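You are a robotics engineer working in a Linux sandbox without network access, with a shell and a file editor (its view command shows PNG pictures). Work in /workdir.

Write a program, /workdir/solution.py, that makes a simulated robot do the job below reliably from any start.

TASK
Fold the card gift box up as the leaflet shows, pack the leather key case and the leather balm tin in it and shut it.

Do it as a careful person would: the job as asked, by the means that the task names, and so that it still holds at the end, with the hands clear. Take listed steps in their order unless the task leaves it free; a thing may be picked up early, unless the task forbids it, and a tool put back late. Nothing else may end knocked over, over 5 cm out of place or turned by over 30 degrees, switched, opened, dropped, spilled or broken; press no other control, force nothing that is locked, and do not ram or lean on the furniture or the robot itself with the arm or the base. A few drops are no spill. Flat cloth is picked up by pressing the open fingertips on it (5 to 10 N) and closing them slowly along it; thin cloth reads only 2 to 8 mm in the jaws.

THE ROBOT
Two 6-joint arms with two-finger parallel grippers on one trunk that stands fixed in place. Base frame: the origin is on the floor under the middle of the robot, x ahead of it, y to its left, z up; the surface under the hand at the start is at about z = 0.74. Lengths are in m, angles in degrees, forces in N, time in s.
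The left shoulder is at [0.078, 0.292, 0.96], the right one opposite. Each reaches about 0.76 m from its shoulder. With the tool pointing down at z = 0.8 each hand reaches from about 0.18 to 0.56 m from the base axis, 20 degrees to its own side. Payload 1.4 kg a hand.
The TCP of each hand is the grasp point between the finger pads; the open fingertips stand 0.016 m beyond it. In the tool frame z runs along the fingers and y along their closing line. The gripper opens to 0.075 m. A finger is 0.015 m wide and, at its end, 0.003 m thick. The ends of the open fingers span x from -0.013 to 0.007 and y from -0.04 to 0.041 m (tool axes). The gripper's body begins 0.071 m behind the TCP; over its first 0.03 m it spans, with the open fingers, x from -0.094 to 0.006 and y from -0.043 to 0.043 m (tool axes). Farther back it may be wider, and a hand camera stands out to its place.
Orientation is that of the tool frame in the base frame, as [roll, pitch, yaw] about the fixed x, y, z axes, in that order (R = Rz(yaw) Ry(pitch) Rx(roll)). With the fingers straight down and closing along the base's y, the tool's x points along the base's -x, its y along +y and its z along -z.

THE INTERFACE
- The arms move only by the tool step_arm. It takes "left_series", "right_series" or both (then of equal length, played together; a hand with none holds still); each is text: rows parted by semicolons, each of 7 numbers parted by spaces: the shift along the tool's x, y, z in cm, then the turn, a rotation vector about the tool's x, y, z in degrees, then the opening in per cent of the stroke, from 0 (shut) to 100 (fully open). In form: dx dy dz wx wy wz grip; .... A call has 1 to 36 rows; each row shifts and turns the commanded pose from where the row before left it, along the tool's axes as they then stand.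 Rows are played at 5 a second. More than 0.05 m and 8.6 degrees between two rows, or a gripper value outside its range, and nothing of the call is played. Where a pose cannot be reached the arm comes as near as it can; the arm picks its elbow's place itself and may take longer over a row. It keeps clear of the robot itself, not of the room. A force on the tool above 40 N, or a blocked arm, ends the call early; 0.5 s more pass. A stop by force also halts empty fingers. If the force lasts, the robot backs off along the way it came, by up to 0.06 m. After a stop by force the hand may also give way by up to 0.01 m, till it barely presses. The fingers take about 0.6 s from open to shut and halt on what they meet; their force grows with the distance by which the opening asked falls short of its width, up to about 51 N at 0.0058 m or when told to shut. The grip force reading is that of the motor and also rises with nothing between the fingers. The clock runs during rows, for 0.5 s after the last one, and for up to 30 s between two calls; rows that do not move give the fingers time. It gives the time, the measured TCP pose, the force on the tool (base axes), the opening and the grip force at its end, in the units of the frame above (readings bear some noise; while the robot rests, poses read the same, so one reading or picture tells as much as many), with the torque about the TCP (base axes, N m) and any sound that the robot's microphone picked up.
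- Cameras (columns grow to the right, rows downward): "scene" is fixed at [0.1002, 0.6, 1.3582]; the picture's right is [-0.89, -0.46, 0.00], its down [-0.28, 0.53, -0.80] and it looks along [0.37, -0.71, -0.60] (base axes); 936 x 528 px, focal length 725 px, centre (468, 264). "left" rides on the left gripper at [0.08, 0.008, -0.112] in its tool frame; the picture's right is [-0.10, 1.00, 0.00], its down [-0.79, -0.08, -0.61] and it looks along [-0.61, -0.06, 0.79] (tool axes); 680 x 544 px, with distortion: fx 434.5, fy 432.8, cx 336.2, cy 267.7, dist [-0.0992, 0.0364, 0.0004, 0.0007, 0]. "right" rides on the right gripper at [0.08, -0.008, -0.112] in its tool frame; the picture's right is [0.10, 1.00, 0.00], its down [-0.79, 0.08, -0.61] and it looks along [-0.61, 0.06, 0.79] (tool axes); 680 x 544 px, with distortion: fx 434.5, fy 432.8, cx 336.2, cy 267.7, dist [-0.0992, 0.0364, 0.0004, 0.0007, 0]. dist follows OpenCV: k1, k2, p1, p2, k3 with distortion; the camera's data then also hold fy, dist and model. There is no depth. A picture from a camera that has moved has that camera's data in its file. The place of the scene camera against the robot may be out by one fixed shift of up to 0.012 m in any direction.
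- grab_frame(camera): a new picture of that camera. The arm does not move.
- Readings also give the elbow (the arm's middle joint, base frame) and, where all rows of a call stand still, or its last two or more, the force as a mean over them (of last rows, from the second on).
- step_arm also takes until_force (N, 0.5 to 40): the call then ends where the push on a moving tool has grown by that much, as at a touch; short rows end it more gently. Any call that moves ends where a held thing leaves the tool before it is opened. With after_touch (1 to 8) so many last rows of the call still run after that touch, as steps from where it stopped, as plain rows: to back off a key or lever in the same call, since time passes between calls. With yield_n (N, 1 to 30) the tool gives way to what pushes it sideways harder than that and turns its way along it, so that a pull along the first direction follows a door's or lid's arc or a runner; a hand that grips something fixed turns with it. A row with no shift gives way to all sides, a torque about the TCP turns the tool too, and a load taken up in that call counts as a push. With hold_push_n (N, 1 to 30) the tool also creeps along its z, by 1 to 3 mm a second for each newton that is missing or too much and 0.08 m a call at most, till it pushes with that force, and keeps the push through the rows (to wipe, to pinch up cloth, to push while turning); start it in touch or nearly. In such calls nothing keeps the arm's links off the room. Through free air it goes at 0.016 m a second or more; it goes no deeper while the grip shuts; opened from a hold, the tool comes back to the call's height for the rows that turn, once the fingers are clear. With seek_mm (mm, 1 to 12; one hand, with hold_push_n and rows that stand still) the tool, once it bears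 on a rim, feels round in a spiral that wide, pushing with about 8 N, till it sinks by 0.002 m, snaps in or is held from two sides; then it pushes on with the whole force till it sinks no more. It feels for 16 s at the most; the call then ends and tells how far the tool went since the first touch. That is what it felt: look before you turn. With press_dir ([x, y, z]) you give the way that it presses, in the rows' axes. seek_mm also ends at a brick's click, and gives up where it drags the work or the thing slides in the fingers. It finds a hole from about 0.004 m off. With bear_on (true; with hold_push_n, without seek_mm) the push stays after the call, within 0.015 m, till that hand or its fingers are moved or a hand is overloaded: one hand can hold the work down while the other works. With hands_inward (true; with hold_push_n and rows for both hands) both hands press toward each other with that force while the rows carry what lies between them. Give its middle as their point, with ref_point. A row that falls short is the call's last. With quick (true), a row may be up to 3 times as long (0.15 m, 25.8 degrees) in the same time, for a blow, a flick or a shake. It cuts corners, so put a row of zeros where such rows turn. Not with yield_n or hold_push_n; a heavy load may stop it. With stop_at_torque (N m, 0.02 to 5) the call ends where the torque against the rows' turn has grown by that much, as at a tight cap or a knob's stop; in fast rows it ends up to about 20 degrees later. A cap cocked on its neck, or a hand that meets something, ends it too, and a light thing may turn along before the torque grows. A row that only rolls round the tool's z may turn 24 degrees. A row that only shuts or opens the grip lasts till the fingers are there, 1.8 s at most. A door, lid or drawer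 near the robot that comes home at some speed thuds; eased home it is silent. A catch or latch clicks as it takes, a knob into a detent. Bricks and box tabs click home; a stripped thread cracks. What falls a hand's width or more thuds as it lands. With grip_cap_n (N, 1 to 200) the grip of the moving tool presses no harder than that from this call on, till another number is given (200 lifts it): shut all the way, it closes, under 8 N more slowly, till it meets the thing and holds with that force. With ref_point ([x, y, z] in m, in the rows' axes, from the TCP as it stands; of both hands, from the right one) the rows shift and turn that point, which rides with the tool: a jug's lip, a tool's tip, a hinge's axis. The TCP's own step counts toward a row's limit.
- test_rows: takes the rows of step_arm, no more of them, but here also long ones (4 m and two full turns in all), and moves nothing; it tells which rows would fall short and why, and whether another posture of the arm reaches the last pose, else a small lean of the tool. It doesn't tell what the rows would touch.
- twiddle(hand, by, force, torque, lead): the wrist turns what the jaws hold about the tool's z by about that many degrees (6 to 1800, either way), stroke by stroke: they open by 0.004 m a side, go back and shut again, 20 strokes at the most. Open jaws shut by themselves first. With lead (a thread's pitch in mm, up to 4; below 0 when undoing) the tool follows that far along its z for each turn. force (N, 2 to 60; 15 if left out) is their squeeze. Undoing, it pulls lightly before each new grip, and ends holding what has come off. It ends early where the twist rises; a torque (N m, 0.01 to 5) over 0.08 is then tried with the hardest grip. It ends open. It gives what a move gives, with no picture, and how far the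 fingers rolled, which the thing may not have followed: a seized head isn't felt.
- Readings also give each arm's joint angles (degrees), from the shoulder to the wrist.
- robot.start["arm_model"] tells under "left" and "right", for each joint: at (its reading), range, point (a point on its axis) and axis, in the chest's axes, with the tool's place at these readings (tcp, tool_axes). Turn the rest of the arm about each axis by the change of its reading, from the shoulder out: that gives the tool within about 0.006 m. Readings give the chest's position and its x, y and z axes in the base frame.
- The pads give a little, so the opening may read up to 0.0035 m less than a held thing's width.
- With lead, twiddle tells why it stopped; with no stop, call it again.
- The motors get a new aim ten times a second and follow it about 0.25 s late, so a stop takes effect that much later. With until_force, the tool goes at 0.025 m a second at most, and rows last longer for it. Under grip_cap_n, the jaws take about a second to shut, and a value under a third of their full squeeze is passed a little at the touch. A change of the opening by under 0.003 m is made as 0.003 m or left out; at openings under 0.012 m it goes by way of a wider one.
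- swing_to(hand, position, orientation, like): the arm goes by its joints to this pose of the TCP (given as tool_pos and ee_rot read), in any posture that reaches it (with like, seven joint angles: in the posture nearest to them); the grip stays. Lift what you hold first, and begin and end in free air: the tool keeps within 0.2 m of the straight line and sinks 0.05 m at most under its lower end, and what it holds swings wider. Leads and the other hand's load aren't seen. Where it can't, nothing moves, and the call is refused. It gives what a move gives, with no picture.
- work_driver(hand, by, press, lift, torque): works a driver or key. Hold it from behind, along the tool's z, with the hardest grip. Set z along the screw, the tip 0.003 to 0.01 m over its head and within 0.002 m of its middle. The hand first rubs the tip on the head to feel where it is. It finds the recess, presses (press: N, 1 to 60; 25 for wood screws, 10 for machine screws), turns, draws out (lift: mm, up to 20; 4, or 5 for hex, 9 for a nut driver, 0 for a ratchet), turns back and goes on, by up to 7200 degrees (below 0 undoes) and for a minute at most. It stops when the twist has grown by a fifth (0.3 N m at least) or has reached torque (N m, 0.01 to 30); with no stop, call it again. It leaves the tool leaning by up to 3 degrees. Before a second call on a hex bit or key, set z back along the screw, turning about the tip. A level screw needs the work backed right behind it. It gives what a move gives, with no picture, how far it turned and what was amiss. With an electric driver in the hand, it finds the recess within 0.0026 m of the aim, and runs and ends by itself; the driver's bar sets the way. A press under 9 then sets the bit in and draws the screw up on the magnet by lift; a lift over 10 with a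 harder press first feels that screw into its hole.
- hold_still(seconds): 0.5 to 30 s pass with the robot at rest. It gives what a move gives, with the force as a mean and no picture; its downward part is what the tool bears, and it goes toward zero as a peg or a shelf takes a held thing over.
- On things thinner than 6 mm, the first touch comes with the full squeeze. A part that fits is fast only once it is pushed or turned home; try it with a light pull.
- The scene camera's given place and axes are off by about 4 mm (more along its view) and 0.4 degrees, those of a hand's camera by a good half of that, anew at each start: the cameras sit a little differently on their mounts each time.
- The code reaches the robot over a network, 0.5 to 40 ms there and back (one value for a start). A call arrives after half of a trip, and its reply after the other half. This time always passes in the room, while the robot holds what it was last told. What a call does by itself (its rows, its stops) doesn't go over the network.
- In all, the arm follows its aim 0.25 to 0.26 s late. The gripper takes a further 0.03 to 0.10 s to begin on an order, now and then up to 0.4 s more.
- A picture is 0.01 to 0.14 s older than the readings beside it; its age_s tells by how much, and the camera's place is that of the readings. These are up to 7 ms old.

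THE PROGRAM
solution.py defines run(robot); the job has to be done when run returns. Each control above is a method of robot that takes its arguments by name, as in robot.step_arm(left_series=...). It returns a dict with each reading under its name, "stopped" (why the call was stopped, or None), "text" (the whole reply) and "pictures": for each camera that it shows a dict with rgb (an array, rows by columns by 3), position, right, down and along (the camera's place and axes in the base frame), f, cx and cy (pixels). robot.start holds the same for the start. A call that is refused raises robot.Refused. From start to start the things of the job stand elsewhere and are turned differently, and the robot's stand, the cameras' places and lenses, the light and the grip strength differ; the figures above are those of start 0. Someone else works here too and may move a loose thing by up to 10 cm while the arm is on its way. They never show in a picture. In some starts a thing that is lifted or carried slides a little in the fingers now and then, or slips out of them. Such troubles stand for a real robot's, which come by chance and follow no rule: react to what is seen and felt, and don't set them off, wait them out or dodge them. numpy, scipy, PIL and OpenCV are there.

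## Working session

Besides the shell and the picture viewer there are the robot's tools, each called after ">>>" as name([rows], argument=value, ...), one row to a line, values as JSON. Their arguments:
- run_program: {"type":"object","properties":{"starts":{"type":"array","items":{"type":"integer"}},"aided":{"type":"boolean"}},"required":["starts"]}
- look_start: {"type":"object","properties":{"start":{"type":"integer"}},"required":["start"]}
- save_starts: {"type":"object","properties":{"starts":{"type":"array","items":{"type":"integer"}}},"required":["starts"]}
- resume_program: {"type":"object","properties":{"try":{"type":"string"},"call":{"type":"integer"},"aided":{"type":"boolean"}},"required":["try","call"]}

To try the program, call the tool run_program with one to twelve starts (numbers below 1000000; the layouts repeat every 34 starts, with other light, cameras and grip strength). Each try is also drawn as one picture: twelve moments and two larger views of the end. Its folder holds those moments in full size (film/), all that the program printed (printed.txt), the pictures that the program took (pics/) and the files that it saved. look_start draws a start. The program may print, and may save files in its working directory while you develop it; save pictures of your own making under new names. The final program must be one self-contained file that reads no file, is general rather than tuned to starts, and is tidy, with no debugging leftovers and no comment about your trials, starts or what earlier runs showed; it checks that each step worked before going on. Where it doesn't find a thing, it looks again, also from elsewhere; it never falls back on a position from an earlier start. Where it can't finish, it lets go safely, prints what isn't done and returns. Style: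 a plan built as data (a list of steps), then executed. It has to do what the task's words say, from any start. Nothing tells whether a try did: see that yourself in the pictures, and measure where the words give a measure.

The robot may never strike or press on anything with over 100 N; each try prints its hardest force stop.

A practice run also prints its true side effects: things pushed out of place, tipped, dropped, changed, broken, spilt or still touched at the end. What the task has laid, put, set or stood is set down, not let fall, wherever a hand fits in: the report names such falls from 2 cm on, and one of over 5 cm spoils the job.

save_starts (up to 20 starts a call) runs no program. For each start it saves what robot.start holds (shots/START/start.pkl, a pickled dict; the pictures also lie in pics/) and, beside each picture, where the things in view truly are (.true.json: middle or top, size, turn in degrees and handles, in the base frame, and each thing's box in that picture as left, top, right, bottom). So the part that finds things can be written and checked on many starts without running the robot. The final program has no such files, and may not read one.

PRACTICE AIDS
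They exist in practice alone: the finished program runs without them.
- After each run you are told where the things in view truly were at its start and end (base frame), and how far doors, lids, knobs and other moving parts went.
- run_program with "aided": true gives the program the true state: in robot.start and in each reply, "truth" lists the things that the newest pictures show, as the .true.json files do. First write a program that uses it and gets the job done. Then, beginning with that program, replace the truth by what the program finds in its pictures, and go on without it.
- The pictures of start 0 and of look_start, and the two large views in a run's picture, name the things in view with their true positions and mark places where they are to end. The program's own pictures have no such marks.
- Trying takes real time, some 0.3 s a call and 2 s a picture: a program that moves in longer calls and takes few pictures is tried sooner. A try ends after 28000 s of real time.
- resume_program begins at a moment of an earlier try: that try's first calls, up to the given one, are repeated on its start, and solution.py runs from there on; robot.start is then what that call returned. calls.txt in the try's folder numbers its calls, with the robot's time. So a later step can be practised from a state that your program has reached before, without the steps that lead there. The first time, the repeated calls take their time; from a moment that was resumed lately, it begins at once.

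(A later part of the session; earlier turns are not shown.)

```bash
cd /workdir; sed -n 1,340p src/h_*.py
```

```text
# ---------------------------------------------------------------- the job

# Where the middle of the panel that the box rests on lies for a piece of work.
# x counts from the line along which work is done; inside is the least that it keeps from the table's edge.
Lie = namedtuple('Lie', 'x y yaw inside resting', defaults=['base'])
CLEAR = 45.0            # how far a hand draws back to be clear of a wall


def require(condition, complaint):
    if not condition:
        raise Failure(complaint)


class Job(Bench):

    # ------------------------------------------------------------ moving the box

    @property
    def line(self):
        """How far ahead work is done: in good reach and short of the leaflet."""
        leaflet = carry(self.table.leaflet, [(0, LEAFLET_WIDTH / 2, 0), (0, -LEAFLET_WIDTH / 2, 0)])[:, 0].min()
        return min(400, leaflet - 175)

    def off_leaflet(self, box):
        lack = max(15 - to_leaflet(self.table, box.corners()).min(), 0)
        return box.at(pose(-lack / cos(LEAFLET_LEAN) * self.table.leaflet[:3, 0]) @ box.place)

    def lying(self, lie):
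        x = max(self.line + lie.x, self.table.near + lie.inside)
        place = box_at(x, lie.y, lie.yaw) @ shift(y=-190 * (lie.resting == 'back'))
        return self.off_leaflet(self.box.at(place, lie.resting))

    def take_wall(self, arm, name, how):
        T = by_wall(self.box, name, how)
        self.rig.play(self.travel(arm, T @ shift(z=-CLEAR), 50).to(T, step=14).to(gap=0, rows=4), grip_cap_n=SQUEEZE)
        require(1 < arm.gap < 13, 'the %s hand has missed the wall' % arm.side)

    def carry_box(self, arm, path):
        """Slides and tips the box, which the hand holds, through the lies of a path."""
        way, held = Way(arm), inv(self.box.panels()['base']) @ arm.aim.pose
        level = abs(path[-1].panels()['base'][2, 2] - self.box.panels()['base'][2, 2]) < 0.01
        for box in path[1:]:
            way.add(box.panels()['base'] @ held, push=-1.5 * Z * level)
        self.box = path[-1]
        self.rig.play(way.wait(2), carrying=True)

    def let_go(self, arm):
        self.rig.play(Way(arm).to(push=0 * Z, rows=2).wait(3, 45).to(arm.aim.pose @ shift(z=-CLEAR)))

    def path_to(self, lie):
        """The lies on the way to one; before a wide turn the box is drawn into good reach."""
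        stops = [self.box, self.lying(lie)]
        if abs(wrap(lie.yaw - yaw_of(self.box.place))) > 60:
            stops.insert(1, self.lying(lie._replace(yaw=yaw_of(self.box.place), inside=55)))
        return [self.box] + [self.off_leaflet(box) for leg in zip(stops, stops[1:]) for box in lies_between(*leg)]

    def stretch(self, arm, grip, path):
        """Up to which lie of a path the hand can take the box, if it holds a wall so."""
        last = 0
        for k, box in enumerate(path):
            T = by_wall(box, *grip)
            clear = self.room(arm, T @ shift(z=-CLEAR)) > 4
            if self.room(arm, T) < 8 or not (clear or k):
                break
            last = k if clear else last
        return last

    def bring(self, lie, slack=25.0):
        """Takes the box by an upright wall and moves it, in as many goes as the reach asks, till it lies so."""
        walls = ['front'] if self.box.angles['inner'] > 60 else [name for name in SIDES if self.box.angles[name] > 70]
        options = [(arm, (name, how)) for how in ways_across((0, 12, -12, 24, 36), (0, 35, -35))
                   for name in walls for arm in (self.left, self.right)]
        for _ in range(6):
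            if lies_near(self.box, self.lying(lie), slack):
                return
            path, last = self.path_to(lie), 0
            for option in options:
                if last < len(path) - 1 and self.stretch(*option, path) > last:
                    (arm, grip), last = option, self.stretch(*option, path)
            require(last, 'no hand reaches a wall')
            self.park(self.other(arm))
            self.take_wall(arm, *grip)
            self.carry_box(arm, path[:last + 1])
            self.let_go(arm)
            if last < len(path) - 1:
                self.inspect(arm)
        raise Failure('the box does not get to its place')

    def stances(self, arm, spot):
        home = homeward(arm, carry(self.box.place, (*spot, 0)))
        return [(spot, home + by, dip) for dip in (0, 12, 24, 36) for by in (0, 30, -30, 60, -60, 90, -90)]

    def pin(self, arm, stances, beside, force):
        """Pins the card to the table with shut fingertips, clear of the poses that the other hand will take."""
        stance = self.choose(arm, stances, lambda stance: [standing(self.box, *stance) @ shift(z=-back)
                                                           for back in (0, 75)], beside)
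        T = standing(self.box, *stance)
        self.rig.play(self.travel(arm, T @ shift(z=-75), 0).to(pose(8 * Z) @ T, step=20))
        self.rig.settle(arm, within=2)
        self.rig.play(Way(arm).to(T, rows=2).to(push=-force * Z, rows=3))

    def unpin(self, arm):
        self.rig.play(Way(arm).to(push=0 * Z, rows=3).to(arm.aim.pose @ shift(z=-75)))

    def drag(self, arm, run):
        """Slides the flat blank along under the open fingertips."""
        stances = [stance for spot in ((0, 0), (0, 90), (0, -90), (0, 180)) for stance in self.stances(arm, spot)]
        stance = self.choose(arm, sorted(stances, key=lambda stance: stance[2]), lambda stance: [
            pose(by) @ standing(self.box, *stance) for by in (0 * run, run)])
        T = standing(self.box, *stance)
        self.park(self.other(arm))
        self.rig.play(self.travel(arm, pose(12 * Z) @ T, STROKE).to(T, rows=2).to(push=-12 * Z, rows=3)
                      .to(push=3.5 * unit(run) - 12 * Z, rows=2).by(run, step=12).wait(1))
        lack = np.clip((arm.aim.pose - arm.pose)[:3, 3] @ unit(run), 0, 35)
        self.rig.play(Way(arm).by(lack * unit(run), step=12).wait(1))
        arm.stay()
        self.rig.play(Way(arm).add(push=-8 * Z).to(push=0 * Z, rows=3).by(30 * Z))
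        self.box = self.box.at(pose(run) @ self.box.place)

    # ------------------------------------------------------------ the sides, the wings and the flap

    def prise(self, arm, name, how):
        """Pins the parent with one finger and rolls the panel's edge up with the other, so that it stays a little raised."""
        frame, length = self.box.crease(name), length_of(name)
        span = length * cos(self.box.angles[name])

        def rolled(roll, gap, back, lift=0.0):
            T = at_crease(frame, how, roll, -back + (gap / 2 + 1) * cos(roll), (gap / 2 + 1) * sin(roll) + lift)
            pinned = carry(frame, (how[2], -back + 12 * (roll < 0), 0)) - T[:3, 3]
            push = -26 * frame[:3, 2] - 2 * frame[:3, 1]
            return T, np.r_[push, np.cross(pinned, push)]

        back = min(STROKE - 10 - span, 16)
        wide = back + span + 10
        above = 6 + length * sin(max(self.box.angles[name] - 3, 0))
        self.rig.play(self.travel(arm, rolled(-2.3, wide, back, above + 19)[0], wide)
                      .to(rolled(-2.3, wide, back, above)[0], step=8))
        self.rig.settle(arm)
        T, push = rolled(-2.3, wide, back)
        self.rig.play(Way(arm).to(T, step=4).to(push=push, rows=3).wait(2))
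        T, push = rolled(-2.3, back + span, back)
        self.rig.play(Way(arm).to(T, 0, push, rows=3).wait(3), grip_cap_n=13)
        back = np.clip(arm.gap - span, 1, 22)
        for start, end in ((-2.3, 10), (10, 20), (20, 30), (30, 40)):
            way = Way(arm)
            for roll in steps(start, end, 5.5):
                T, push = rolled(roll, back * cos(roll) + np.sqrt(length**2 - (back * sin(roll))**2), back)
                way.add(T, 0, push)
            self.rig.play(way.wait(1))
        self.rig.rest(2)
        way = Way(arm).wait(1, min(arm.gap + 15, STROKE))
        for roll in steps(40, 0, 7):
            T, push = rolled(roll, length + 14, 1)
            way.add(T, length + 14, push * 0.6)
        self.rig.play(way.wait(1), grip_cap_n=SQUEEZE)

    def stand_up(self, arm, name, how, angle=24.0):
        """With one finger in the crease, shuts the fingers on a panel that is a little raised, which stands it upright."""
        frame, length = self.box.crease(name), length_of(name)
        way = Way(arm)
        for bent in steps(angle - 5, 90, 6):
            climbed = max(length * (1 - sin(angle) / sin(min(bent, 50))), 0)
            gap = (length - climbed) * cos(bent)
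            way.add(at_crease(frame, how, 0, climbed * cos(bent) + gap / 2, climbed * sin(bent)), max(gap - 5, 0),
                    -10 * frame[:3, 2])
        self.rig.play(way.to(gap=0, rows=2).to(push=-3 * frame[:3, 2], rows=2))

    def straddle(self, arm, name, how):
        """Shuts the fingers on a panel that is already well raised."""
        frame, span = self.box.crease(name), length_of(name) * cos(self.box.angles[name])
        T = by_faces(frame, how, 90, 20)
        beside = pose(span / 2 * frame[:3, 1]) @ T
        self.rig.play(self.travel(arm, pose(45 * Z) @ beside, min(abs(span) + 35, STROKE)).to(beside, step=12)
                      .to(T, 0, -3 * Z, rows=5).wait(2))

    def overbend(self, arm, name, how, peak):
        """Holds an upright panel so far over that it springs back to where it is wanted."""
        frame, length, rest = self.box.crease(name), length_of(name), max(KEPT * peak, 87)
        grip = np.clip(carry(inv(frame), arm.pose[:3, 3])[2], 6, length - 8)
        way = Way(arm).to(by_faces(frame, how, 90, grip), rows=2).wait(2)
        for bent in steps(90, peak + 3, 6):
            way.add(*bending(frame, how, bent, grip, length), -6 * frame[:3, 2])
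        self.rig.play(way.wait(2))
        self.rig.rest(5)
        way = Way(arm)
        for bent in steps(peak + 3, rest, 6):
            way.add(*bending(frame, how, bent, grip, length), -2 * frame[:3, 2])
        self.rig.play(way.wait(1).to(gap=45, push=0 * Z, rows=3).to(by_faces(frame, how, rest, length + 15)))
        self.box = self.box.bent({name: KEPT * peak})

    def fold_up(self, arm, name, peak):
        """Folds a side, a wing or the flap up where the box lies."""
        def grip():
            alongs = (0,) if name.startswith('wing') else (0, 25, -25)
            return self.choose(arm, ways_across((10, 0, 20, -10, 30, -20), alongs),
                               lambda how: folding(self.box, name, how, peak))

        heading = yaw_of(self.box.crease(name)) + grip()[0]
        self.inspect(arm, [name], heading, 6)
        if self.attempt and self.box.angles[name] > KEPT * peak - 8:
            return
        how = grip()
        if self.box.angles[name] < 33:
            self.prise(arm, name, how)
            self.stand_up(arm, name, how)
        else:
            self.straddle(arm, name, how)
        require(1 < arm.gap < 7, 'the %s has not come up' % name)
        self.overbend(arm, name, how, peak)
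        self.inspect(arm, [name], heading)
        require(self.box.angles[name] > KEPT * peak - 13, 'the %s has sprung back' % name)

    def handiest_side(self, box, peak):
        """The hand and the side that are best for each other as the blank lies, and the room that they have."""
        rooms = {(arm, name): self.roomiest(arm, ways_across((10, 0, 20), (0, 25, -25)),
                                            lambda how: folding(box, name, how, peak), enough=20)[1]
                 for arm in (self.right, self.left) for name in SIDES
                 if carry(box.crease(name), (0, 30, 0))[0] > self.table.near}
        best = max(rooms, key=lambda pair: min(rooms[pair], 20))
        return *best, rooms[best]

    def fold_first_side(self, peak):
        """Drags the blank to where a hand has room to fold one of its sides, and folds that."""
        raised = [name for name in SIDES if self.box.angles[name] > 20]
        arm, name, room = self.handiest_side(self.box, peak)
        for _ in range(0 if raised else 5):
            if room > 12:
                break
            x, y = self.box.place[:2, 3]
            line = max(self.line, self.table.near + 92)
            runs = sorted((np.array([line + dx - x, to - y, 0]) for dx in (30, 0, -30) for to in range(-200, 61, 65)), key=norm)
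            boxes = (self.off_leaflet(self.box.at(pose(run) @ self.box.place)) for run in runs)
            goal = next((box for box in boxes if self.handiest_side(box, peak)[2] >= 20), None)
            require(goal, 'there is no room to fold a side')
            arm = self.handiest_side(goal, peak)[0]
            self.drag(arm, (goal.place - self.box.place)[:3, 3])
            self.hover(arm, carry(self.box.place, (0, 30, 0)), height=180)
            if not self.look(arm, [self.box], (30, 5), {}):
                self.relocate((), arm)
            arm, name, room = self.handiest_side(self.box, peak)
        self.fold_side(arm, (raised or [name])[0], peak)

    def fold_side(self, arm, name, peak):
        self.fold_up(arm, name, peak)
        self.box = self.box.bent({'front ear' + name[-1]: -10, 'back ear' + name[-1]: -10})

    def fold_second_side(self, lie, peak):
        self.bring(lie)
        self.fold_side(self.right, min(SIDES, key=self.box.angles.get), peak)

    def fold_on_lid(self, side, name, lie, peak):
        self.bring(lie, 35)
        self.fold_up(self.rig.arms[side], name, peak)

    # ------------------------------------------------------------ the ears

    def turn_ear(self, arm, name, how, peak):
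        angle, rest = self.box.angles[name], KEPT * peak
        self.rig.play(self.travel(arm, by_top_edge(self.box, name, how, angle, CLEAR), 36))
        self.rig.settle(arm)
        self.rig.play(Way(arm).to(by_top_edge(self.box, name, how, angle), step=12).to(gap=0, rows=4))
        require(1 < arm.gap < 7, 'the %s is not between the fingers' % name)
        way = Way(arm)
        for bent in steps(angle, peak, 8):
            way.add(by_top_edge(self.box, name, how, bent))
        self.rig.play(way.wait(2))
        self.rig.rest(5)
        way = Way(arm)
        for bent in steps(peak, rest, 8):
            way.add(by_top_edge(self.box, name, how, bent))
        self.rig.play(way.to(gap=30, rows=3).to(by_top_edge(self.box, name, how, rest, CLEAR), step=15))
        self.box = self.box.bent({name: rest})

    def turn_ears(self, side, ears, lie, spots, peak):
        """One hand pins the blank at one of the spots while the other turns two ears in."""
        def poses(name, how):
            return [by_top_edge(self.box, name, how, *at) for at in ((-10, CLEAR), (50, 0), (92, CLEAR), (peak, 0))]

        arm = self.rig.arms[side]
        self.bring(lie)
        self.inspect(arm, SIDES + ears * (self.attempt > 0), doubt=5)
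        grips = {name: self.choose(arm, ways_across((0, 10, -10, 20, -20, 30)), lambda how: poses(name, how))
                 for name in ears if self.box.angles[name] < 78}
        holder = self.other(arm)
        self.pin(holder, [stance for spot in spots for stance in self.stances(holder, spot)],
                 [arm.aim.pose] + [T for name, how in grips.items() for T in poses(name, how)], 16)
        for name, how in grips.items():
            self.turn_ear(arm, name, how, peak)
        self.unpin(holder)
        self.inspect(arm, ears)
        require(min(self.box.angles[name] for name in ears) > 75, 'an ear has sprung back')

    # ------------------------------------------------------------ the front wall

    def raise_front(self, lie):
        """One hand lifts the box so that the other gets under the front wall, then holds it down while that is raised."""
        arm, holder = self.left, self.right
        if self.box.angles['front'] > 28:
            return
        self.bring(lie, 70)
        self.inspect(holder)
        goal = self.lying(lie)
        how = self.choose(arm, ways_across((0, 10, 20, -10), (50, 25, 0)),
                          lambda how: [rolling(goal, how, front, 0)[0] for front in (0, 40, 75)])
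        held = self.choose(holder, ways_across((0, 12, -12, 24), (0, 25)), lambda held: [
            pose(lift * Z) @ by_wall(box, 'side-', held) for box in (self.box, goal) for lift in (0, 50)],
            [rolling(goal, how, 75, 10)[0]])
        self.take_wall(holder, 'side-', held)
        self.carry_box(holder, self.path_to(lie))
        under, outward = rolling(self.box, how, 0, 0)[0], -self.box.place[:3, 1]
        self.rig.play(Way(holder).by(50 * Z, push=0 * Z, step=15), self.travel(arm, pose(25 * outward + 8 * Z) @ under, 0),
                      carrying=True)
        self.rig.settle(arm)
        self.rig.play(Way(arm).to(pose(20 * outward) @ under, push=-1 * Z, rows=2).to(under, step=8).wait(1))
        self.rig.play(Way(holder).by(-50 * Z, step=12).to(push=-14 * Z, rows=3).wait(1))
        way = Way(arm)
        for front in steps(8, 75, 4.5):
            way.add(*rolling(self.box, how, front, 10))
        self.rig.play(way.wait(1))
        self.rig.rest(3)
        way = Way(arm)
        for front in steps(75, 40, 8):
            way.add(rolling(self.box, how, front, 0, (75 - front) / 2)[0], push=0 * Z)
        self.rig.play(way.to(way.last.pose @ shift(z=-70)))
        self.let_go(holder)
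        self.box = self.box.bent({'front': 39})
        self.inspect(arm, ['front'])
        require(self.box.angles['front'] > 25, 'the front wall has not come up')

    def roll_over(self, arm, how):
        """Pushes the front wall upright, rolls its upper part inward, pinches both flat and draws the inner wall down."""
        front, over = self.box.angles['front'], min(self.box.angles['top'] + self.box.angles['inner'], 80)
        frame, (T, gap, _) = self.box.crease('front'), rolling(self.box, how, front, over, 18)
        way = self.travel(arm, T @ shift(z=-70), gap).to(T, step=20).to(rolling(self.box, how, front, over)[0], step=8)
        for angle in steps(front, 90, 7):
            way.add(*rolling(self.box, how, angle, max(over, 5)))
        self.rig.play(way.wait(1))
        for start, end in ((max(over, 5), 90), (90, 120), (120, 150)):
            way = Way(arm)
            for angle in steps(start, end, 5):
```

```bash
cd /workdir; sed -n 340,700p src/h_*.py; cat src/z_dev.py
```

```text
            for angle in steps(start, end, 5):
                way.add(*rolling(self.box, how, 90, angle))
            self.rig.play(way.wait(1))
        require(arm.lack < 22, 'the fingers do not get down beside the wall')
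        way = Way(arm).to(at_crease(frame, how, 0, -16, 3), 36, -1 * Z, rows=3).wait(3)
        for gap in (30, 24, 18, 12):
            way.to(at_crease(frame, how, 0, 2 - gap / 2, 3), gap, rows=2).wait(2)
        self.rig.play(way)
        self.rig.play(Way(arm).to(at_crease(frame, how, 0, -2.5, 3), 0, rows=2).wait(5), grip_cap_n=28)
        require(6 < arm.gap < 13, 'the inner wall is not between the fingers')
        self.rig.rest(3)
        way = Way(arm).to(at_crease(frame, how, 0, -2.5, 0), push=-14 * Z, rows=3)
        self.rig.play(way.to(push=-30 * Z, rows=12).wait(4).to(push=0 * Z, rows=6).wait(2))
        self.rig.play(Way(arm).wait(4, 30).by(75 * Z), grip_cap_n=SQUEEZE)
        self.box = self.box.bent({'front': 90, 'top': 80, 'inner': 100})

    def lock_front(self):
        """Rolls the front wall over the ears and presses its tabs into their slots."""
        arm, holder, creases = self.left, self.right, ('front', 'top', 'inner')
        if self.attempt:
            self.inspect(arm, creases)
        self.rig.heard = ''
        how = self.choose(arm, ways_across((10, 0, 20, -10)), lambda how: [
            rolling(self.box, how, *angles)[0] for angles in ((40, 0), (90, 0), (90, 60), (90, 120), (90, 150))])
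        self.rig.play(self.travel(arm, pose(-90 * self.box.place[:3, 1]) @ rolling(self.box, how, 90, 0)[0]))
        self.pin(holder, [((0, 44), yaw_of(self.box.place) + 90 + by, dip) for dip in (42, 35, 48) for by in (0, 8, -8)],
                 [rolling(self.box, how, 90, 150)[0]], 26)
        if sum(self.box.angles[name] for name in creases) < 250:
            self.roll_over(arm, how)
        for along, force in ((0, 28), (45, 30), (-45, 30)):
            if self.rig.heard.count('click') < 2:
                T = at_crease(self.box.crease('front'), (how[0], 0, along), 0, -4.5, 54)
                self.rig.play(Way(arm).to(pose(12 * Z) @ T, 0).wait(3))
                self.rig.settle(arm)
                self.rig.play(Way(arm).to(T, rows=3).to(push=-force * Z, rows=10).wait(3).to(push=0 * Z, rows=4).by(40 * Z))
        self.unpin(holder)
        require(self.rig.heard.count('click') >= 2, 'the tabs have not clicked home')
        self.box = self.box.bent(dict.fromkeys(creases + SIDES + ('front ear+', 'front ear-'), 90.0))

    # ------------------------------------------------------------ the back wall

    def raise_back(self, lie, then):
        """One hand rocks the box forward, the other backs the wall while the box comes down again."""
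        def rocked(share, back=None):
            tilt = turn(X, 50 * (1 - share), np.array([0, -68, -CARD / 2]))
            return level.at(level.place @ tilt).bent({'back': 92 * share if back is None else back})

        holder, arm = self.left, self.right
        if self.box.angles['back'] > 33:
            return
        self.inspect(holder)
        level = self.lying(lie)
        how = self.choose(arm, ways_across((0, 10, -10, 20, -20)), lambda how: [
            behind_wall(box, how) @ shift(z=-back) for box, back in (
                (rocked(0), 190), (rocked(0), 0), (rocked(1), 0), (rocked(1, 53), 0), (rocked(1, 53), 160))])
        self.box = self.box.bent({'back': BACK_RESTS})
        tipped = self.lying(then)
        held = self.choose(holder, ways_across((0, 12, -12, 24), (0, 30, -30)), lambda held: [
            by_wall(box, 'front', held) @ shift(z=-back)
            for box, back in ((self.box, CLEAR), (level, 0), (rocked(0), 0), (tipped, 0), (tipped, CLEAR))])
        self.box = self.box.bent({'back': level.angles['back']})
        self.take_wall(holder, 'front', held)
        self.carry_box(holder, self.path_to(lie))
        way, behind = Way(holder), behind_wall(rocked(0), how, 12)
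        for share in steps(1, 0, 0.1):
            way.add(by_wall(rocked(share, 0), 'front', held), push=-2 * Z)
        self.rig.play(way, self.travel(arm, behind @ shift(z=-190), 0), carrying=True)
        self.rig.play(Way(arm).to(behind))
        self.rig.settle(holder, arm, within=2)
        holding, pushing = Way(holder), Way(arm)
        for share in steps(0, 1, 0.045):
            box = rocked(share)
            push = 6 * share * box.panels()['back'][:3, 2]
            holding.add(by_wall(box, 'front', held), push=-push - (2 + 6 * share) * Z)
            pushing.add(behind_wall(box, how), push=push)
        self.rig.play(holding.wait(1), pushing.wait(1))
        self.rig.rest(5)
        way = Way(arm)
        for back in steps(90, 53, 7):
            way.add(behind_wall(rocked(1, back), how, (90 - back) / 4), push=0 * Z)
        self.rig.play(way.to(way.last.pose @ shift(z=-160)), Way(holder).to(push=-2 * Z, rows=4))
        self.box = level.bent({'back': BACK_RESTS})
        self.park(arm)
        self.carry_box(holder, self.path_to(then))
        self.let_go(holder)
        self.inspect(arm, ['back'], doubt=8)
        require(self.box.angles['back'] > 30, 'the back wall has not stayed up')

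    def stand(self, lie):
        self.inspect(self.left, ['back'], doubt=5)
        self.bring(lie)
        self.inspect(self.left, ['back'], doubt=5)
        require(self.box.resting == 'base', 'the box does not stand on its base')

    # ------------------------------------------------------------ the key case and the tin

    def clearance(self, name, T, gap=STROKE):
        """How far the fingertips of a hand that takes one thing stay from the other."""
        tips = np.vstack([filled(carry(T, finger)) for finger in hand_parts('left', gap)[:2]])
        return min([to_thing(other, place, tips[tips[:, 2] < TABLE + 26]).min(initial=99)
                    for other, place in self.things.items() if other != name], default=99)

    def grips_on(self, name, dips, rolls=(0,), askews=(0,)):
        """The ways to take a thing in which the fingers stay clear of the other one."""
        askews = (0, 30, -30, 60, -60, 90) if name == 'balm tin' else askews
        grips = [(askew + flip, dip, roll) for dip in dips for roll in rolls for askew in askews for flip in (0, 180)]
        return [how for how in grips if self.clearance(name, around(self.things[name], how)) > 6]

    def take(self, name, how):
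        arm, place = self.left, self.things[name]
        self.rig.play(self.travel(arm, around(place, how, 35), STROKE))
        self.rig.settle(arm, within=1.5)
        self.rig.play(Way(arm).to(around(place, how), step=10).wait(1))
        require(arm.lack < 9, 'a finger has landed on the %s' % name)
        self.rig.play(Way(arm).to(gap=0, rows=6), grip_cap_n=25)
        require(abs(arm.gap - THINGS[name].width) < 9, 'the %s is not between the fingers' % name)

    def put_aside(self, name, x):
        """Slides a thing to the left, out of the way of the box; over the other one it is lifted."""
        arm, start = self.left, self.find(name)
        if start[1, 3] > 340 and abs(start[0, 3] - self.table.near) > 45:
            return
        others = [(other, place) for other, place in self.things.items() if other != name]

        def free(place, margin):
            outline = carry(place, block(*np.outer(THINGS[name][:2], np.linspace(-0.5, 0.5, 5)), [0]))
            return all(to_thing(*other, outline).min() > margin for other in others)

        x, y = max(340, self.table.near + 55) + x, np.clip(self.table.left - 55, 345, 375)
        goals = [on_table(x + by, y, 0 if name == 'key case' else yaw_of(start)) for by in (0, 30, 60, 100, 150)]
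        goal = next((goal for goal in goals if free(goal, 18)), goals[-1])
        grips = self.grips_on(name, (0, 15, -15, 30, 40), (0, 10, -10), (0, 15, -15, 28, -28))

        def ends(option):
            (askew, dip, roll), end = option
            square = 180 * round(askew / 180) if name == 'key case' else askew
            return around(start, (askew, dip, roll)), around(goal @ turn(Z, end), (square, dip, roll))

        option = self.choose(arm, [(how, end) for how in grips for end in (0, 180, 25, -25, 155, -155)], ends)
        self.take(name, option[0])
        first, last = ends(option)
        clear = all(free(blend(start, goal @ turn(Z, 180 * round(wrap(yaw_of(start) - yaw_of(goal)) / 180)), share), 12)
                    for share in steps(0.15, 1, 0.1))
        lift = (3 if clear else 28) * Z
        self.things[name] = goal @ turn(Z, option[1])
        self.rig.play(Way(arm).by(lift, step=10).swing(pose(lift) @ last, step=20).to(last, step=10).wait(2), carrying=True)
        self.rig.play(Way(arm).to(gap=STROKE, rows=3).by(50 * Z), grip_cap_n=SQUEEZE)
        require(self.find(name)[1, 3] > 320, 'the %s has not come along' % name)

    def is_packed(self, name):
        x, y, _ = carry(inv(self.box.place), self.things[name][:3, 3])
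        return abs(x) < 65 and abs(y) < 45

    def pack(self, name, spot):
        """Lifts a thing over the wall and sets it down on a spot of the base, the key case with its length from front to back."""
        arm = self.left
        start = self.find(name)
        if self.is_packed(name):
            return
        goal = self.box.place @ shift(*spot, CARD / 2)
        grips = self.grips_on(name, (0, 10, 20, 30), askews=(0, 15, -15, 28, -28))

        def poses(option):
            how, end = option
            return [around(start, how), around(start, how, 64), around(goal, (end, *how[1:]), 62), around(goal, (end, *how[1:]))]

        option = self.choose(arm, [(how, end) for how in grips for end in (90, 270)], poses)
        self.take(name, option[0])
        _, lifted, above, down = poses(option)
        self.rig.play(Way(arm).to(lifted, step=20).swing(above, step=30), carrying=True)
        self.things[name] = goal @ turn(Z, 90)
        self.rig.settle(arm, within=1.5)
        self.rig.play(Way(arm).to(pose(5 * Z) @ down, step=15).to(down, push=-2 * Z, rows=3).wait(1), carrying=True)
        require(arm.lack < 12, 'the %s does not go in' % name)
        self.rig.play(Way(arm).to(gap=arm.gap + 10, push=0 * Z, rows=4).by(85 * Z, step=20), grip_cap_n=SQUEEZE)
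        self.find(name, CARD)
        require(self.is_packed(name), 'the %s is not in the box' % name)

    # ------------------------------------------------------------ shutting

    def on_arc(self, arm):
        """How far from the lid's hinge the fingertips are, and how far the lid under them has swung."""
        _, y, z = carry(inv(self.box.place), arm.pose[:3, 3]) - LID_HINGE
        return np.hypot(y, z), bearing(y, z) + 1.5

    def follow_lid(self, arm, radius):
        """Takes the box to have slid with the fingertips that rest on its lid. Returns how far the lid has swung."""
        _, y, z = carry(inv(self.box.place), arm.pose[:3, 3]) - LID_HINGE
        self.box = self.box.at(self.box.place @ shift(y=y + np.sqrt(max(radius**2 - z**2, 0))))
        return self.on_arc(arm)[1]

    def lowering(self, arm, degrees):
        """The hand's aim when the lid under it has swung on by so much."""
        tip = carry(self.box.place @ turn(X, degrees, LID_HINGE) @ inv(self.box.place), arm.aim.pose[:3, 3])
        return pose(tip, arm.aim.pose[:3, :3])

    def shut(self):
        """One hand swings the lid over and presses it home; the other pins the box, then tucks the flap in."""
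        tucker, arm = self.left, self.right
        self.inspect(tucker, ['back', 'lid'], doubt=5)
        swung, outward = min(self.box.angles['back'] + self.box.angles['lid'], 145), -self.box.place[:3, 1]
        tuck = self.choose(tucker, ways_across((0, 10, -10, 20)), lambda how: [
            at_front(self.box, how, *at) for at in ((-62, 54, 45), (-104, 60, 0), (-50, 59, 33), (-130, 110, 30))])
        how = self.choose(arm, ways_across((0, 10, -10, 20), (15, 0)), lambda how: [
            on_lid(self.box, how, swung, 20) @ shift(z=-100)] + [on_lid(self.box, how, at) for at in (swung, 90, 150, 180)])
        self.rig.play(self.travel(tucker, at_front(self.box, tuck, -62, 64, 45) @ shift(z=-60), 0)
                      .to(at_front(self.box, tuck, -62, 64, 45)),
                      self.travel(arm, on_lid(self.box, how, swung, 20) @ shift(z=-100), 0))
        self.rig.settle(tucker)
        self.rig.play(Way(tucker).to(at_front(self.box, tuck, -62, 54, 45), rows=2).to(push=-16 * Z, rows=3),
                      Way(arm).to(on_lid(self.box, how, swung, 20)))
        way = Way(arm)
        for at in steps(swung, 151, 7):
            push = np.interp(at, (40, 90, 150), (0, 1.5, 3)) * (sin(at) * outward + cos(at) * Z)
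            way.add(on_lid(self.box, how, at), push=push)
        self.rig.play(way.wait(2))
        for _ in range(3):
            if self.on_arc(arm)[1] < 150:
                self.rig.play(Way(arm).to(self.lowering(arm, min(153 - self.on_arc(arm)[1], 8)), rows=2).wait(1))
        radius, swung = self.on_arc(arm)
        require(140 < swung < 162, 'the lid does not swing over')
        arm.stay()
        self.rig.play(Way(arm).add(push=0.6 * outward - 4 * Z),
                      Way(tucker).wait(2).to(push=0 * Z, rows=3).to(at_front(self.box, tuck, -68, 59, 48))
                      .to(at_front(self.box, tuck, -106, 60, 30)).to(at_front(self.box, tuck, -104, 60, 0)))
        self.follow_lid(arm, radius)
        way = Way(tucker)
        for y, lean, force in ((-82, 0, 0.5), (-72, 7, 1.5), (-62, 18, 2.5), (-50, 33, 3.5)):
            way.to(at_front(self.box, tuck, y, 59, lean), push=-force * outward, rows=2)
        self.rig.play(way.wait(1), Way(arm).wait(2).to(push=2 * outward - 6.5 * Z, rows=6))
        for force in (8, 10, 12, 14):
            swung = self.follow_lid(arm, radius)
            lack = np.clip(-50 - carry(inv(self.box.place), tucker.pose[:3, 3])[1], -10, 12)
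            if swung > 163:
                break
            if lack > 3:
                self.rig.play(Way(tucker).by(-lack * outward, rows=2).wait(1))
            arm.stay()
            self.rig.play(Way(arm).add(push=2 * outward - (force - 2) * Z)
                          .to(self.lowering(arm, 167 - swung), push=2 * outward - force * Z, rows=4).wait(1))
        swung = self.follow_lid(arm, radius)
        require(swung > 161, 'the flap does not go in')
        arm.stay()
        self.rig.play(Way(tucker).to(at_front(self.box, tuck, -75, 64, 33), push=0 * Z, rows=3)
                      .to(at_front(self.box, tuck, -130, 110, 30)),
                      Way(arm).add(push=-7 * Z).wait(3).to(self.lowering(arm, 182 - swung), push=-11 * Z, rows=5).wait(2))
        self.rig.rest(5)
        self.follow_lid(arm, radius)
        self.rig.play(Way(arm).to(push=0 * Z, rows=5).by(30 * Z, step=8))
        self.box = self.box.bent({'back': 89, 'lid': 92, 'flap': 88})
        self.inspect(tucker, ['back', 'lid'], yaw_of(self.box.place))
        require(self.box.angles['back'] + self.box.angles['lid'] > 172, 'the lid has sprung open')

    # ------------------------------------------------------------ carrying out a plan

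    def withdraw(self):
        """Lets go of whatever the hands hold or press, and takes them out of the way."""
        for arm in (self.left, self.right):
            try:
                arm.stay()
                arm.trim = np.zeros(6)
                way = Way(arm).wait(2).wait(3, min(arm.gap + 25, STROKE) if arm.gap > 1 else 0)
                if self.box and arm.pose[2, 3] < TABLE + self.box.top:
                    backs = np.linspace(60 + 130 * norm(arm.pose[:2, 2]), 0, 6)
                    way.to(next((T for T in (arm.pose @ shift(z=-back) for back in backs) if self.room(arm, T) > 0), arm.pose))
                self.rig.play(way, grip_cap_n=SQUEEZE)
                self.park(arm)
            except (Failure, self.rig.robot.Refused) as trouble:
                print('While letting go: %s' % trouble)

    def carry_out(self, step):
        """Tries a step till it has worked, each time from what then shows. Tells whether it did."""
        for self.attempt in range(ATTEMPTS):
            try:
                if self.attempt and step.act is not Job.survey:
                    self.relocate(step.creases, self.left)
                step.act(self, **step.details)
                return True
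            except (Failure, self.rig.robot.Refused) as trouble:
                print('Trying to %s: %s' % (step.what, trouble))
                self.withdraw()
        return False


# ---------------------------------------------------------------- the plan

# creases names those that the step may leave at any angle if it goes wrong.
Step = namedtuple('Step', 'what act details creases', defaults=[{}, ()])
ATTEMPTS = 4
FRONT_EARS, BACK_EARS = ('front ear+', 'front ear-'), ('back ear+', 'back ear-')
ON_LID = Lie(-10, -60, 155, 85, 'back')

PLAN = [
    Step('find the blank, the leaflet and the things', Job.survey),
    Step('put the balm tin aside', Job.put_aside, dict(name='balm tin', x=0)),
    Step('put the key case aside', Job.put_aside, dict(name='key case', x=105)),
    Step('fold one side up', Job.fold_first_side, dict(peak=149), SIDES),
    Step('fold the other side up', Job.fold_second_side, dict(lie=Lie(0, -20, 150, 90), peak=149), SIDES),
    Step('turn the front ears in', Job.turn_ears, dict(
        side='left', ears=FRONT_EARS, lie=Lie(0, 75, 177, 50), spots=((0, 180), (0, 225), (0, 140)), peak=153), FRONT_EARS),
    Step('turn the back ears in', Job.turn_ears, dict(
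        side='right', ears=BACK_EARS, lie=Lie(0, -75, 183, 50), spots=((0, -150), (0, -165)), peak=156), BACK_EARS),
    Step('raise the front wall', Job.raise_front, dict(lie=Lie(5, -30, 180, 60)), ('front',)),
    Step('roll the front wall in and lock it', Job.lock_front, {}, ('front', 'top', 'inner')),
    Step('raise the back wall', Job.raise_back, dict(lie=Lie(0, 10, 180, 60), then=ON_LID), ('back',)),
    Step('fold the near wing', Job.fold_on_lid, dict(side='right', name='wing+', lie=ON_LID, peak=160), ('wing+',)),
    Step('fold the far wing', Job.fold_on_lid, dict(side='right', name='wing-', lie=ON_LID, peak=160), ('wing-',)),
    Step('fold the flap', Job.fold_on_lid, dict(side='left', name='flap', lie=ON_LID, peak=104), ('flap',)),
    Step('stand the box on its base', Job.stand, dict(lie=Lie(0, 20, 180, 80)), ('back',)),
    Step('pack the key case', Job.pack, dict(name='key case', spot=(-36, 3))),
    Step('pack the balm tin', Job.pack, dict(name='balm tin', spot=(30, 3))),
    Step('shut the box', Job.shut, {}, ('back', 'lid')),
]


def run(robot):
    job = Job(robot)
    for number, step in enumerate(PLAN):
        if not job.carry_out(step):
            print('Not done: %s.' % '; '.join(later.what for later in PLAN[number:]))
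            return
    job.withdraw()
    print('The box is folded, packed and shut.')


# ================================================================ development only
import pickle, sys, os, time, traceback
np.set_printoptions(precision=1, suppress=True, linewidth=200)
LOG=open('log.txt','w')
def log(*a): print(*a,file=LOG,flush=True)
_print=print
def print(*a,**k):
    _print(*a,**k)
    if not k: _print('PRINT',*a,file=LOG,flush=True)
TRUE={'front':'front wall','top':'wall top','inner':'inner wall','back':'back wall','lid':'lid','flap':'lid flap'}
for _k,_w in(('+','right'),('-','left')): TRUE.update({'side'+_k:_w+' side','front ear'+_k:_w+' front ear','back ear'+_k:_w+' back ear','wing'+_k:_w+' lid wing'})
SHORT={n:(''.join(w[0] for w in n.split())+n[-1] if ' ' in n else n[0]+n[-1] if n[-1] in '+-' else n[:2]) for n in TRUE}
class Spy:
    def __init__(s,robot):
        s.robot=robot;s.calls=0;s.truth={};s.fresh={};s.start=robot.start;s.Refused=robot.Refused;s.t=0;s.take(robot.start);s.gauge=np.eye(4);s.shown={}
    def take(s,r):
        if 'truth' in r:
            s.fresh={t['name'].replace('card gift box ',''):t for t in r['truth']};s.truth.update(s.fresh)
        s.t=r.get('t',s.t)
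    def __getattr__(s,n):
        def f(**k):
            r=getattr(s.robot,n)(**k);s.calls+=1;s.take(r)
            if n=='step_arm' and r['stopped']: log('   STOP',s.calls,r['stopped'][:150])
            if n!='grab_frame':
                for line in r['text'].split('\n'):
                    if any(w in line.lower() for w in('click','thud','sound','short','crack','heard','reach')): log('   TEXT',s.calls,line[:200])
            return r
        return f
def true_box(spy):
    T=spy.truth;b=T['card gift box'];A={n:T[t]['now'] for n,t in TRUE.items() if t in T}
    if b['tilt']>25 and A.get('back',0)>20 and 'lid' in T and T['lid']['pivot'][2]<.748:
        N=[n for n in('back','lid','flap','wing+','wing-') if TRUE[n] in spy.fresh] or['back','lid']
        P=np.array([T[TRUE[n]]['pivot'][:2] for n in N])*1000;Q=np.array([{'lid':(0,117.6),'wing+':(82,179.3),'wing-':(-82,179.3)}.get(n,PANELS[n].hinge) for n in N],float)
        ax=T[TRUE[N[0]]]['axis'];y0=bearing(*ax[:2])+{'wing+':90,'wing-':-90}.get(N[0],0);p,q=P-P.mean(0),Q-Q.mean(0)
        yaw=bearing((p*q).sum()+3000*cos(y0),(q[:,0]*p[:,1]-q[:,1]*p[:,0]).sum()+3000*sin(y0))
        return Box(spy.gauge@box_at(*(P.mean(0)-turn(Z,yaw)[:2,:2]@Q.mean(0)),yaw),A,'back')
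    P=[np.array(b['centre'][:2])*1000];Q=[(0,0)]
    for n in('side+','side-','front','back'):
        t=spy.fresh.get(TRUE[n])
        if t and 'card gift box' in spy.fresh: P.append(np.array(t['pivot'][:2])*1000);Q.append(PANELS[n].hinge)
    P,Q=np.array(P),np.array(Q,float);p,q=P-P.mean(0),Q-Q.mean(0)
    yaw=bearing((p*q).sum()+3000*cos(b['yaw']),(q[:,0]*p[:,1]-q[:,1]*p[:,0]).sum()+3000*sin(b['yaw']))
    c=P.mean(0)-turn(Z,yaw)[:2,:2]@Q.mean(0)
    return Box(spy.gauge@box_at(*c,yaw),A)
def true_thing(spy,n):
    t=spy.truth.get('leather '+n);return t and spy.gauge@pose(np.array(t['centre'])*1000)@turn(Z,t['yaw'])
def aided(spy): return 'card gift box' in spy.truth
def where(box): return '%.0f %.0f %.0f%s'%(*box.place[:2,3],yaw_of(box.place)%360,'B'*(box.resting=='back'))
def angs(box,names): return ' '.join('%s=%.0f'%(SHORT[n],box.angles[n]) for n in names)
def v3(v): return '[%s]'%' '.join('%.0f'%x for x in np.round(v)+0)
def caller():
    f=sys._getframe(2);return '%s:%d'%(f.f_code.co_name,f.f_lineno-f.f_code.co_firstlineno)
def note(tag,*arms):
    spy=JOB.rig.robot
    if not aided(spy) and JOB.box is None: return
    t=true_box(spy) if aided(spy) else JOB.box;B=inv(t.place);b=spy.truth.get('card gift box',{})
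    ch=[n for n,a in t.angles.items() if abs(a-spy.shown.get(n,0))>1.5];spy.shown.update({n:t.angles[n] for n in ch})
    log(' ',spy.calls,tag,*['%s%s a%s F%s g%.1f/%.0f'%(a.side[0].upper(),v3(carry(B,a.pose[:3,3])),v3(B[:3,:3]@(a.aim.pose-a.pose)[:3,3]),v3(B[:3,:3]@a.force),a.gap,a.squeeze) for a in arms],'|',where(t),angs(t,ch),'tilt%s'%b['tilt'] if b.get('tilt') else '')
_play=Rig.play
def _logged(self,*ways,**o):
    c=caller()
    try: return _play(self,*ways,**o)
    finally:
        if c.split(':')[0] not in('park','hover','settle','overview','survey'): note(c,*[w.arm for w in ways])
Rig.play=_logged
_find_thing=find_thing
def find_thing(view,name,table,height=0.0):
    s,P=_find_thing(view,name,table,height);spy=JOB.rig.robot;T=true_thing(spy,name)
    if caller().startswith('find'): log(' ',spy.calls,'find',name,'%.2f'%s,v3(P[:2,3]),'%.0f'%yaw_of(P),*([] if T is None else['err',v3((P-T)[:2,3]),'%.0f'%(wrap(2*(yaw_of(P)-yaw_of(T)))/2*(name[0]=='k')),'z%.0f'%T[2,3]]))
    return s,P
_track=track_box
def track_box(view,sil,box,spread,creases):
    fit=_track(view,sil,box,spread,creases);spy=JOB.rig.robot;b=fit.box;extra=[]
    if aided(spy):
        t=true_box(spy);m=(0,190*(t.resting=='back'),0);extra=['| err',v3(carry(inv(t.place)@b.place,m)[:2]-m[:2]),'%.1f'%wrap(yaw_of(b.place)-yaw_of(t.place)),angs(t,creases),'m%.3f'%sil.misfit(t),'B'*(t.resting=='back')]
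    log(' ',spy.calls,'look',view.stance.arm.side[0].upper(),'m%.3f s%.0f'%(sil.misfit(b),sil.score(b)),where(b),angs(b,creases),*extra)
    return fit
class Dev(Job):
    def view(self,arm):
        v=Job.view(self,arm);spy=self.rig.robot
        os.makedirs('views',exist_ok=True);t=true_box(spy) if aided(spy) else None
        pickle.dump(dict(view={k:x for k,x in v.__dict__.items() if k not in('light','stance','pale','redness')},true=t and(t.place,t.angles,t.resting),prior=(self.box.place,dict(self.box.angles),self.box.resting) if self.box else None,table=self.table and tuple(self.table),things=dict(self.things)),open('views/%03d.pkl'%spy.calls,'wb'))
        return v
    def calibrate(self,sights,overview):
        miss=Job.calibrate(self,sights,overview);spy=self.rig.robot;extra=[]
        if aided(spy):
            spy.gauge=np.eye(4);spy.gauge=self.box.place@inv(true_box(spy).place);extra=['gauge',v3((self.box.place-inv(spy.gauge)@self.box.place)[:2,3]),'%.1f'%yaw_of(spy.gauge)]
        log(' ',spy.calls,'calibrated',len(sights),'miss %.2f'%miss,where(self.box),'table',v3([*self.table[:2],*self.table.leaflet[:2,3],yaw_of(self.table.leaflet)]),'line %.0f'%self.line,*extra,'lens',self.left.lens,self.right.lens)
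        return miss
    def choose(self,arm,options,poses_for,beside=(),enough=12.0):
        o,r=self.roomiest(arm,options,poses_for,beside,enough);c=caller()
        if not c.startswith('hover') or r<12: log('   chose',c,arm.side[0].upper(),re.sub(r'np.\w+\(|(\.\d+\)?)','',str(o)),'room %.0f'%r)
        if r<0: raise Failure('the %s hand cannot reach there'%arm.side)
        return o
    def carry_out(self,step):
        save(step.what);return Job.carry_out(self,step)
def plain(o):
    if isinstance(o,Box): return('BOX',o.place,o.angles,o.resting)
    if isinstance(o,Table): return('TABLE',*o)
    return o
def save(tag):
    spy=JOB.rig.robot
    d=dict(arms={s:dict(a.__dict__,aim=tuple(a.aim)) for s,a in JOB.rig.arms.items()},job={k:plain(v) for k,v in JOB.__dict__.items() if k not in('rig','left','right')},calls=spy.calls,truth=spy.truth,gauge=spy.gauge,what=tag)
    pickle.dump(d,open('state_%d.pkl'%spy.calls,'wb'));log('STEP',tag,'call',spy.calls,'t=%.0f'%spy.t,time.strftime('%H:%M:%S'))
def begin(robot,run_dir=None,call=None):
    global JOB
    spy=Spy(robot);JOB=Dev(spy);JOB.first=0
    if run_dir:
        d=pickle.load(open('/workdir/runs/%s/state_%d.pkl'%(run_dir,call),'rb'))
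        for s,a in d['arms'].items(): JOB.rig.arms[s].__dict__.update(a,aim=Aim(*a['aim']))
        for k,v in d['job'].items():
            if k in('left','right'): continue
            if isinstance(v,tuple) and len(v) and isinstance(v[0],str): v=Box(*v[1:]) if v[0]=='BOX' else Table(*v[1:]) if v[0]=='TABLE' else v
            setattr(JOB,k,v)
        spy.calls=d['calls'];spy.truth=d['truth']|spy.truth;spy.gauge=d.get('gauge',np.eye(4))
        JOB.first=next((i for i,s in enumerate(PLAN) if s.what==d.get('what')),0)
    return JOB
def go(j,last=99):
    for step in PLAN[j.first:last]:
        if not j.carry_out(step): log('GAVE UP',step.what);return
    save('end' if last>=len(PLAN) else PLAN[last].what)
    if last>=len(PLAN): j.withdraw();log('DONE',*([angs(true_box(j.rig.robot),TRUE)] if aided(j.rig.robot) else[]))
def run(robot):
    try: experiment(robot)
    except Exception: log(traceback.format_exc())
```

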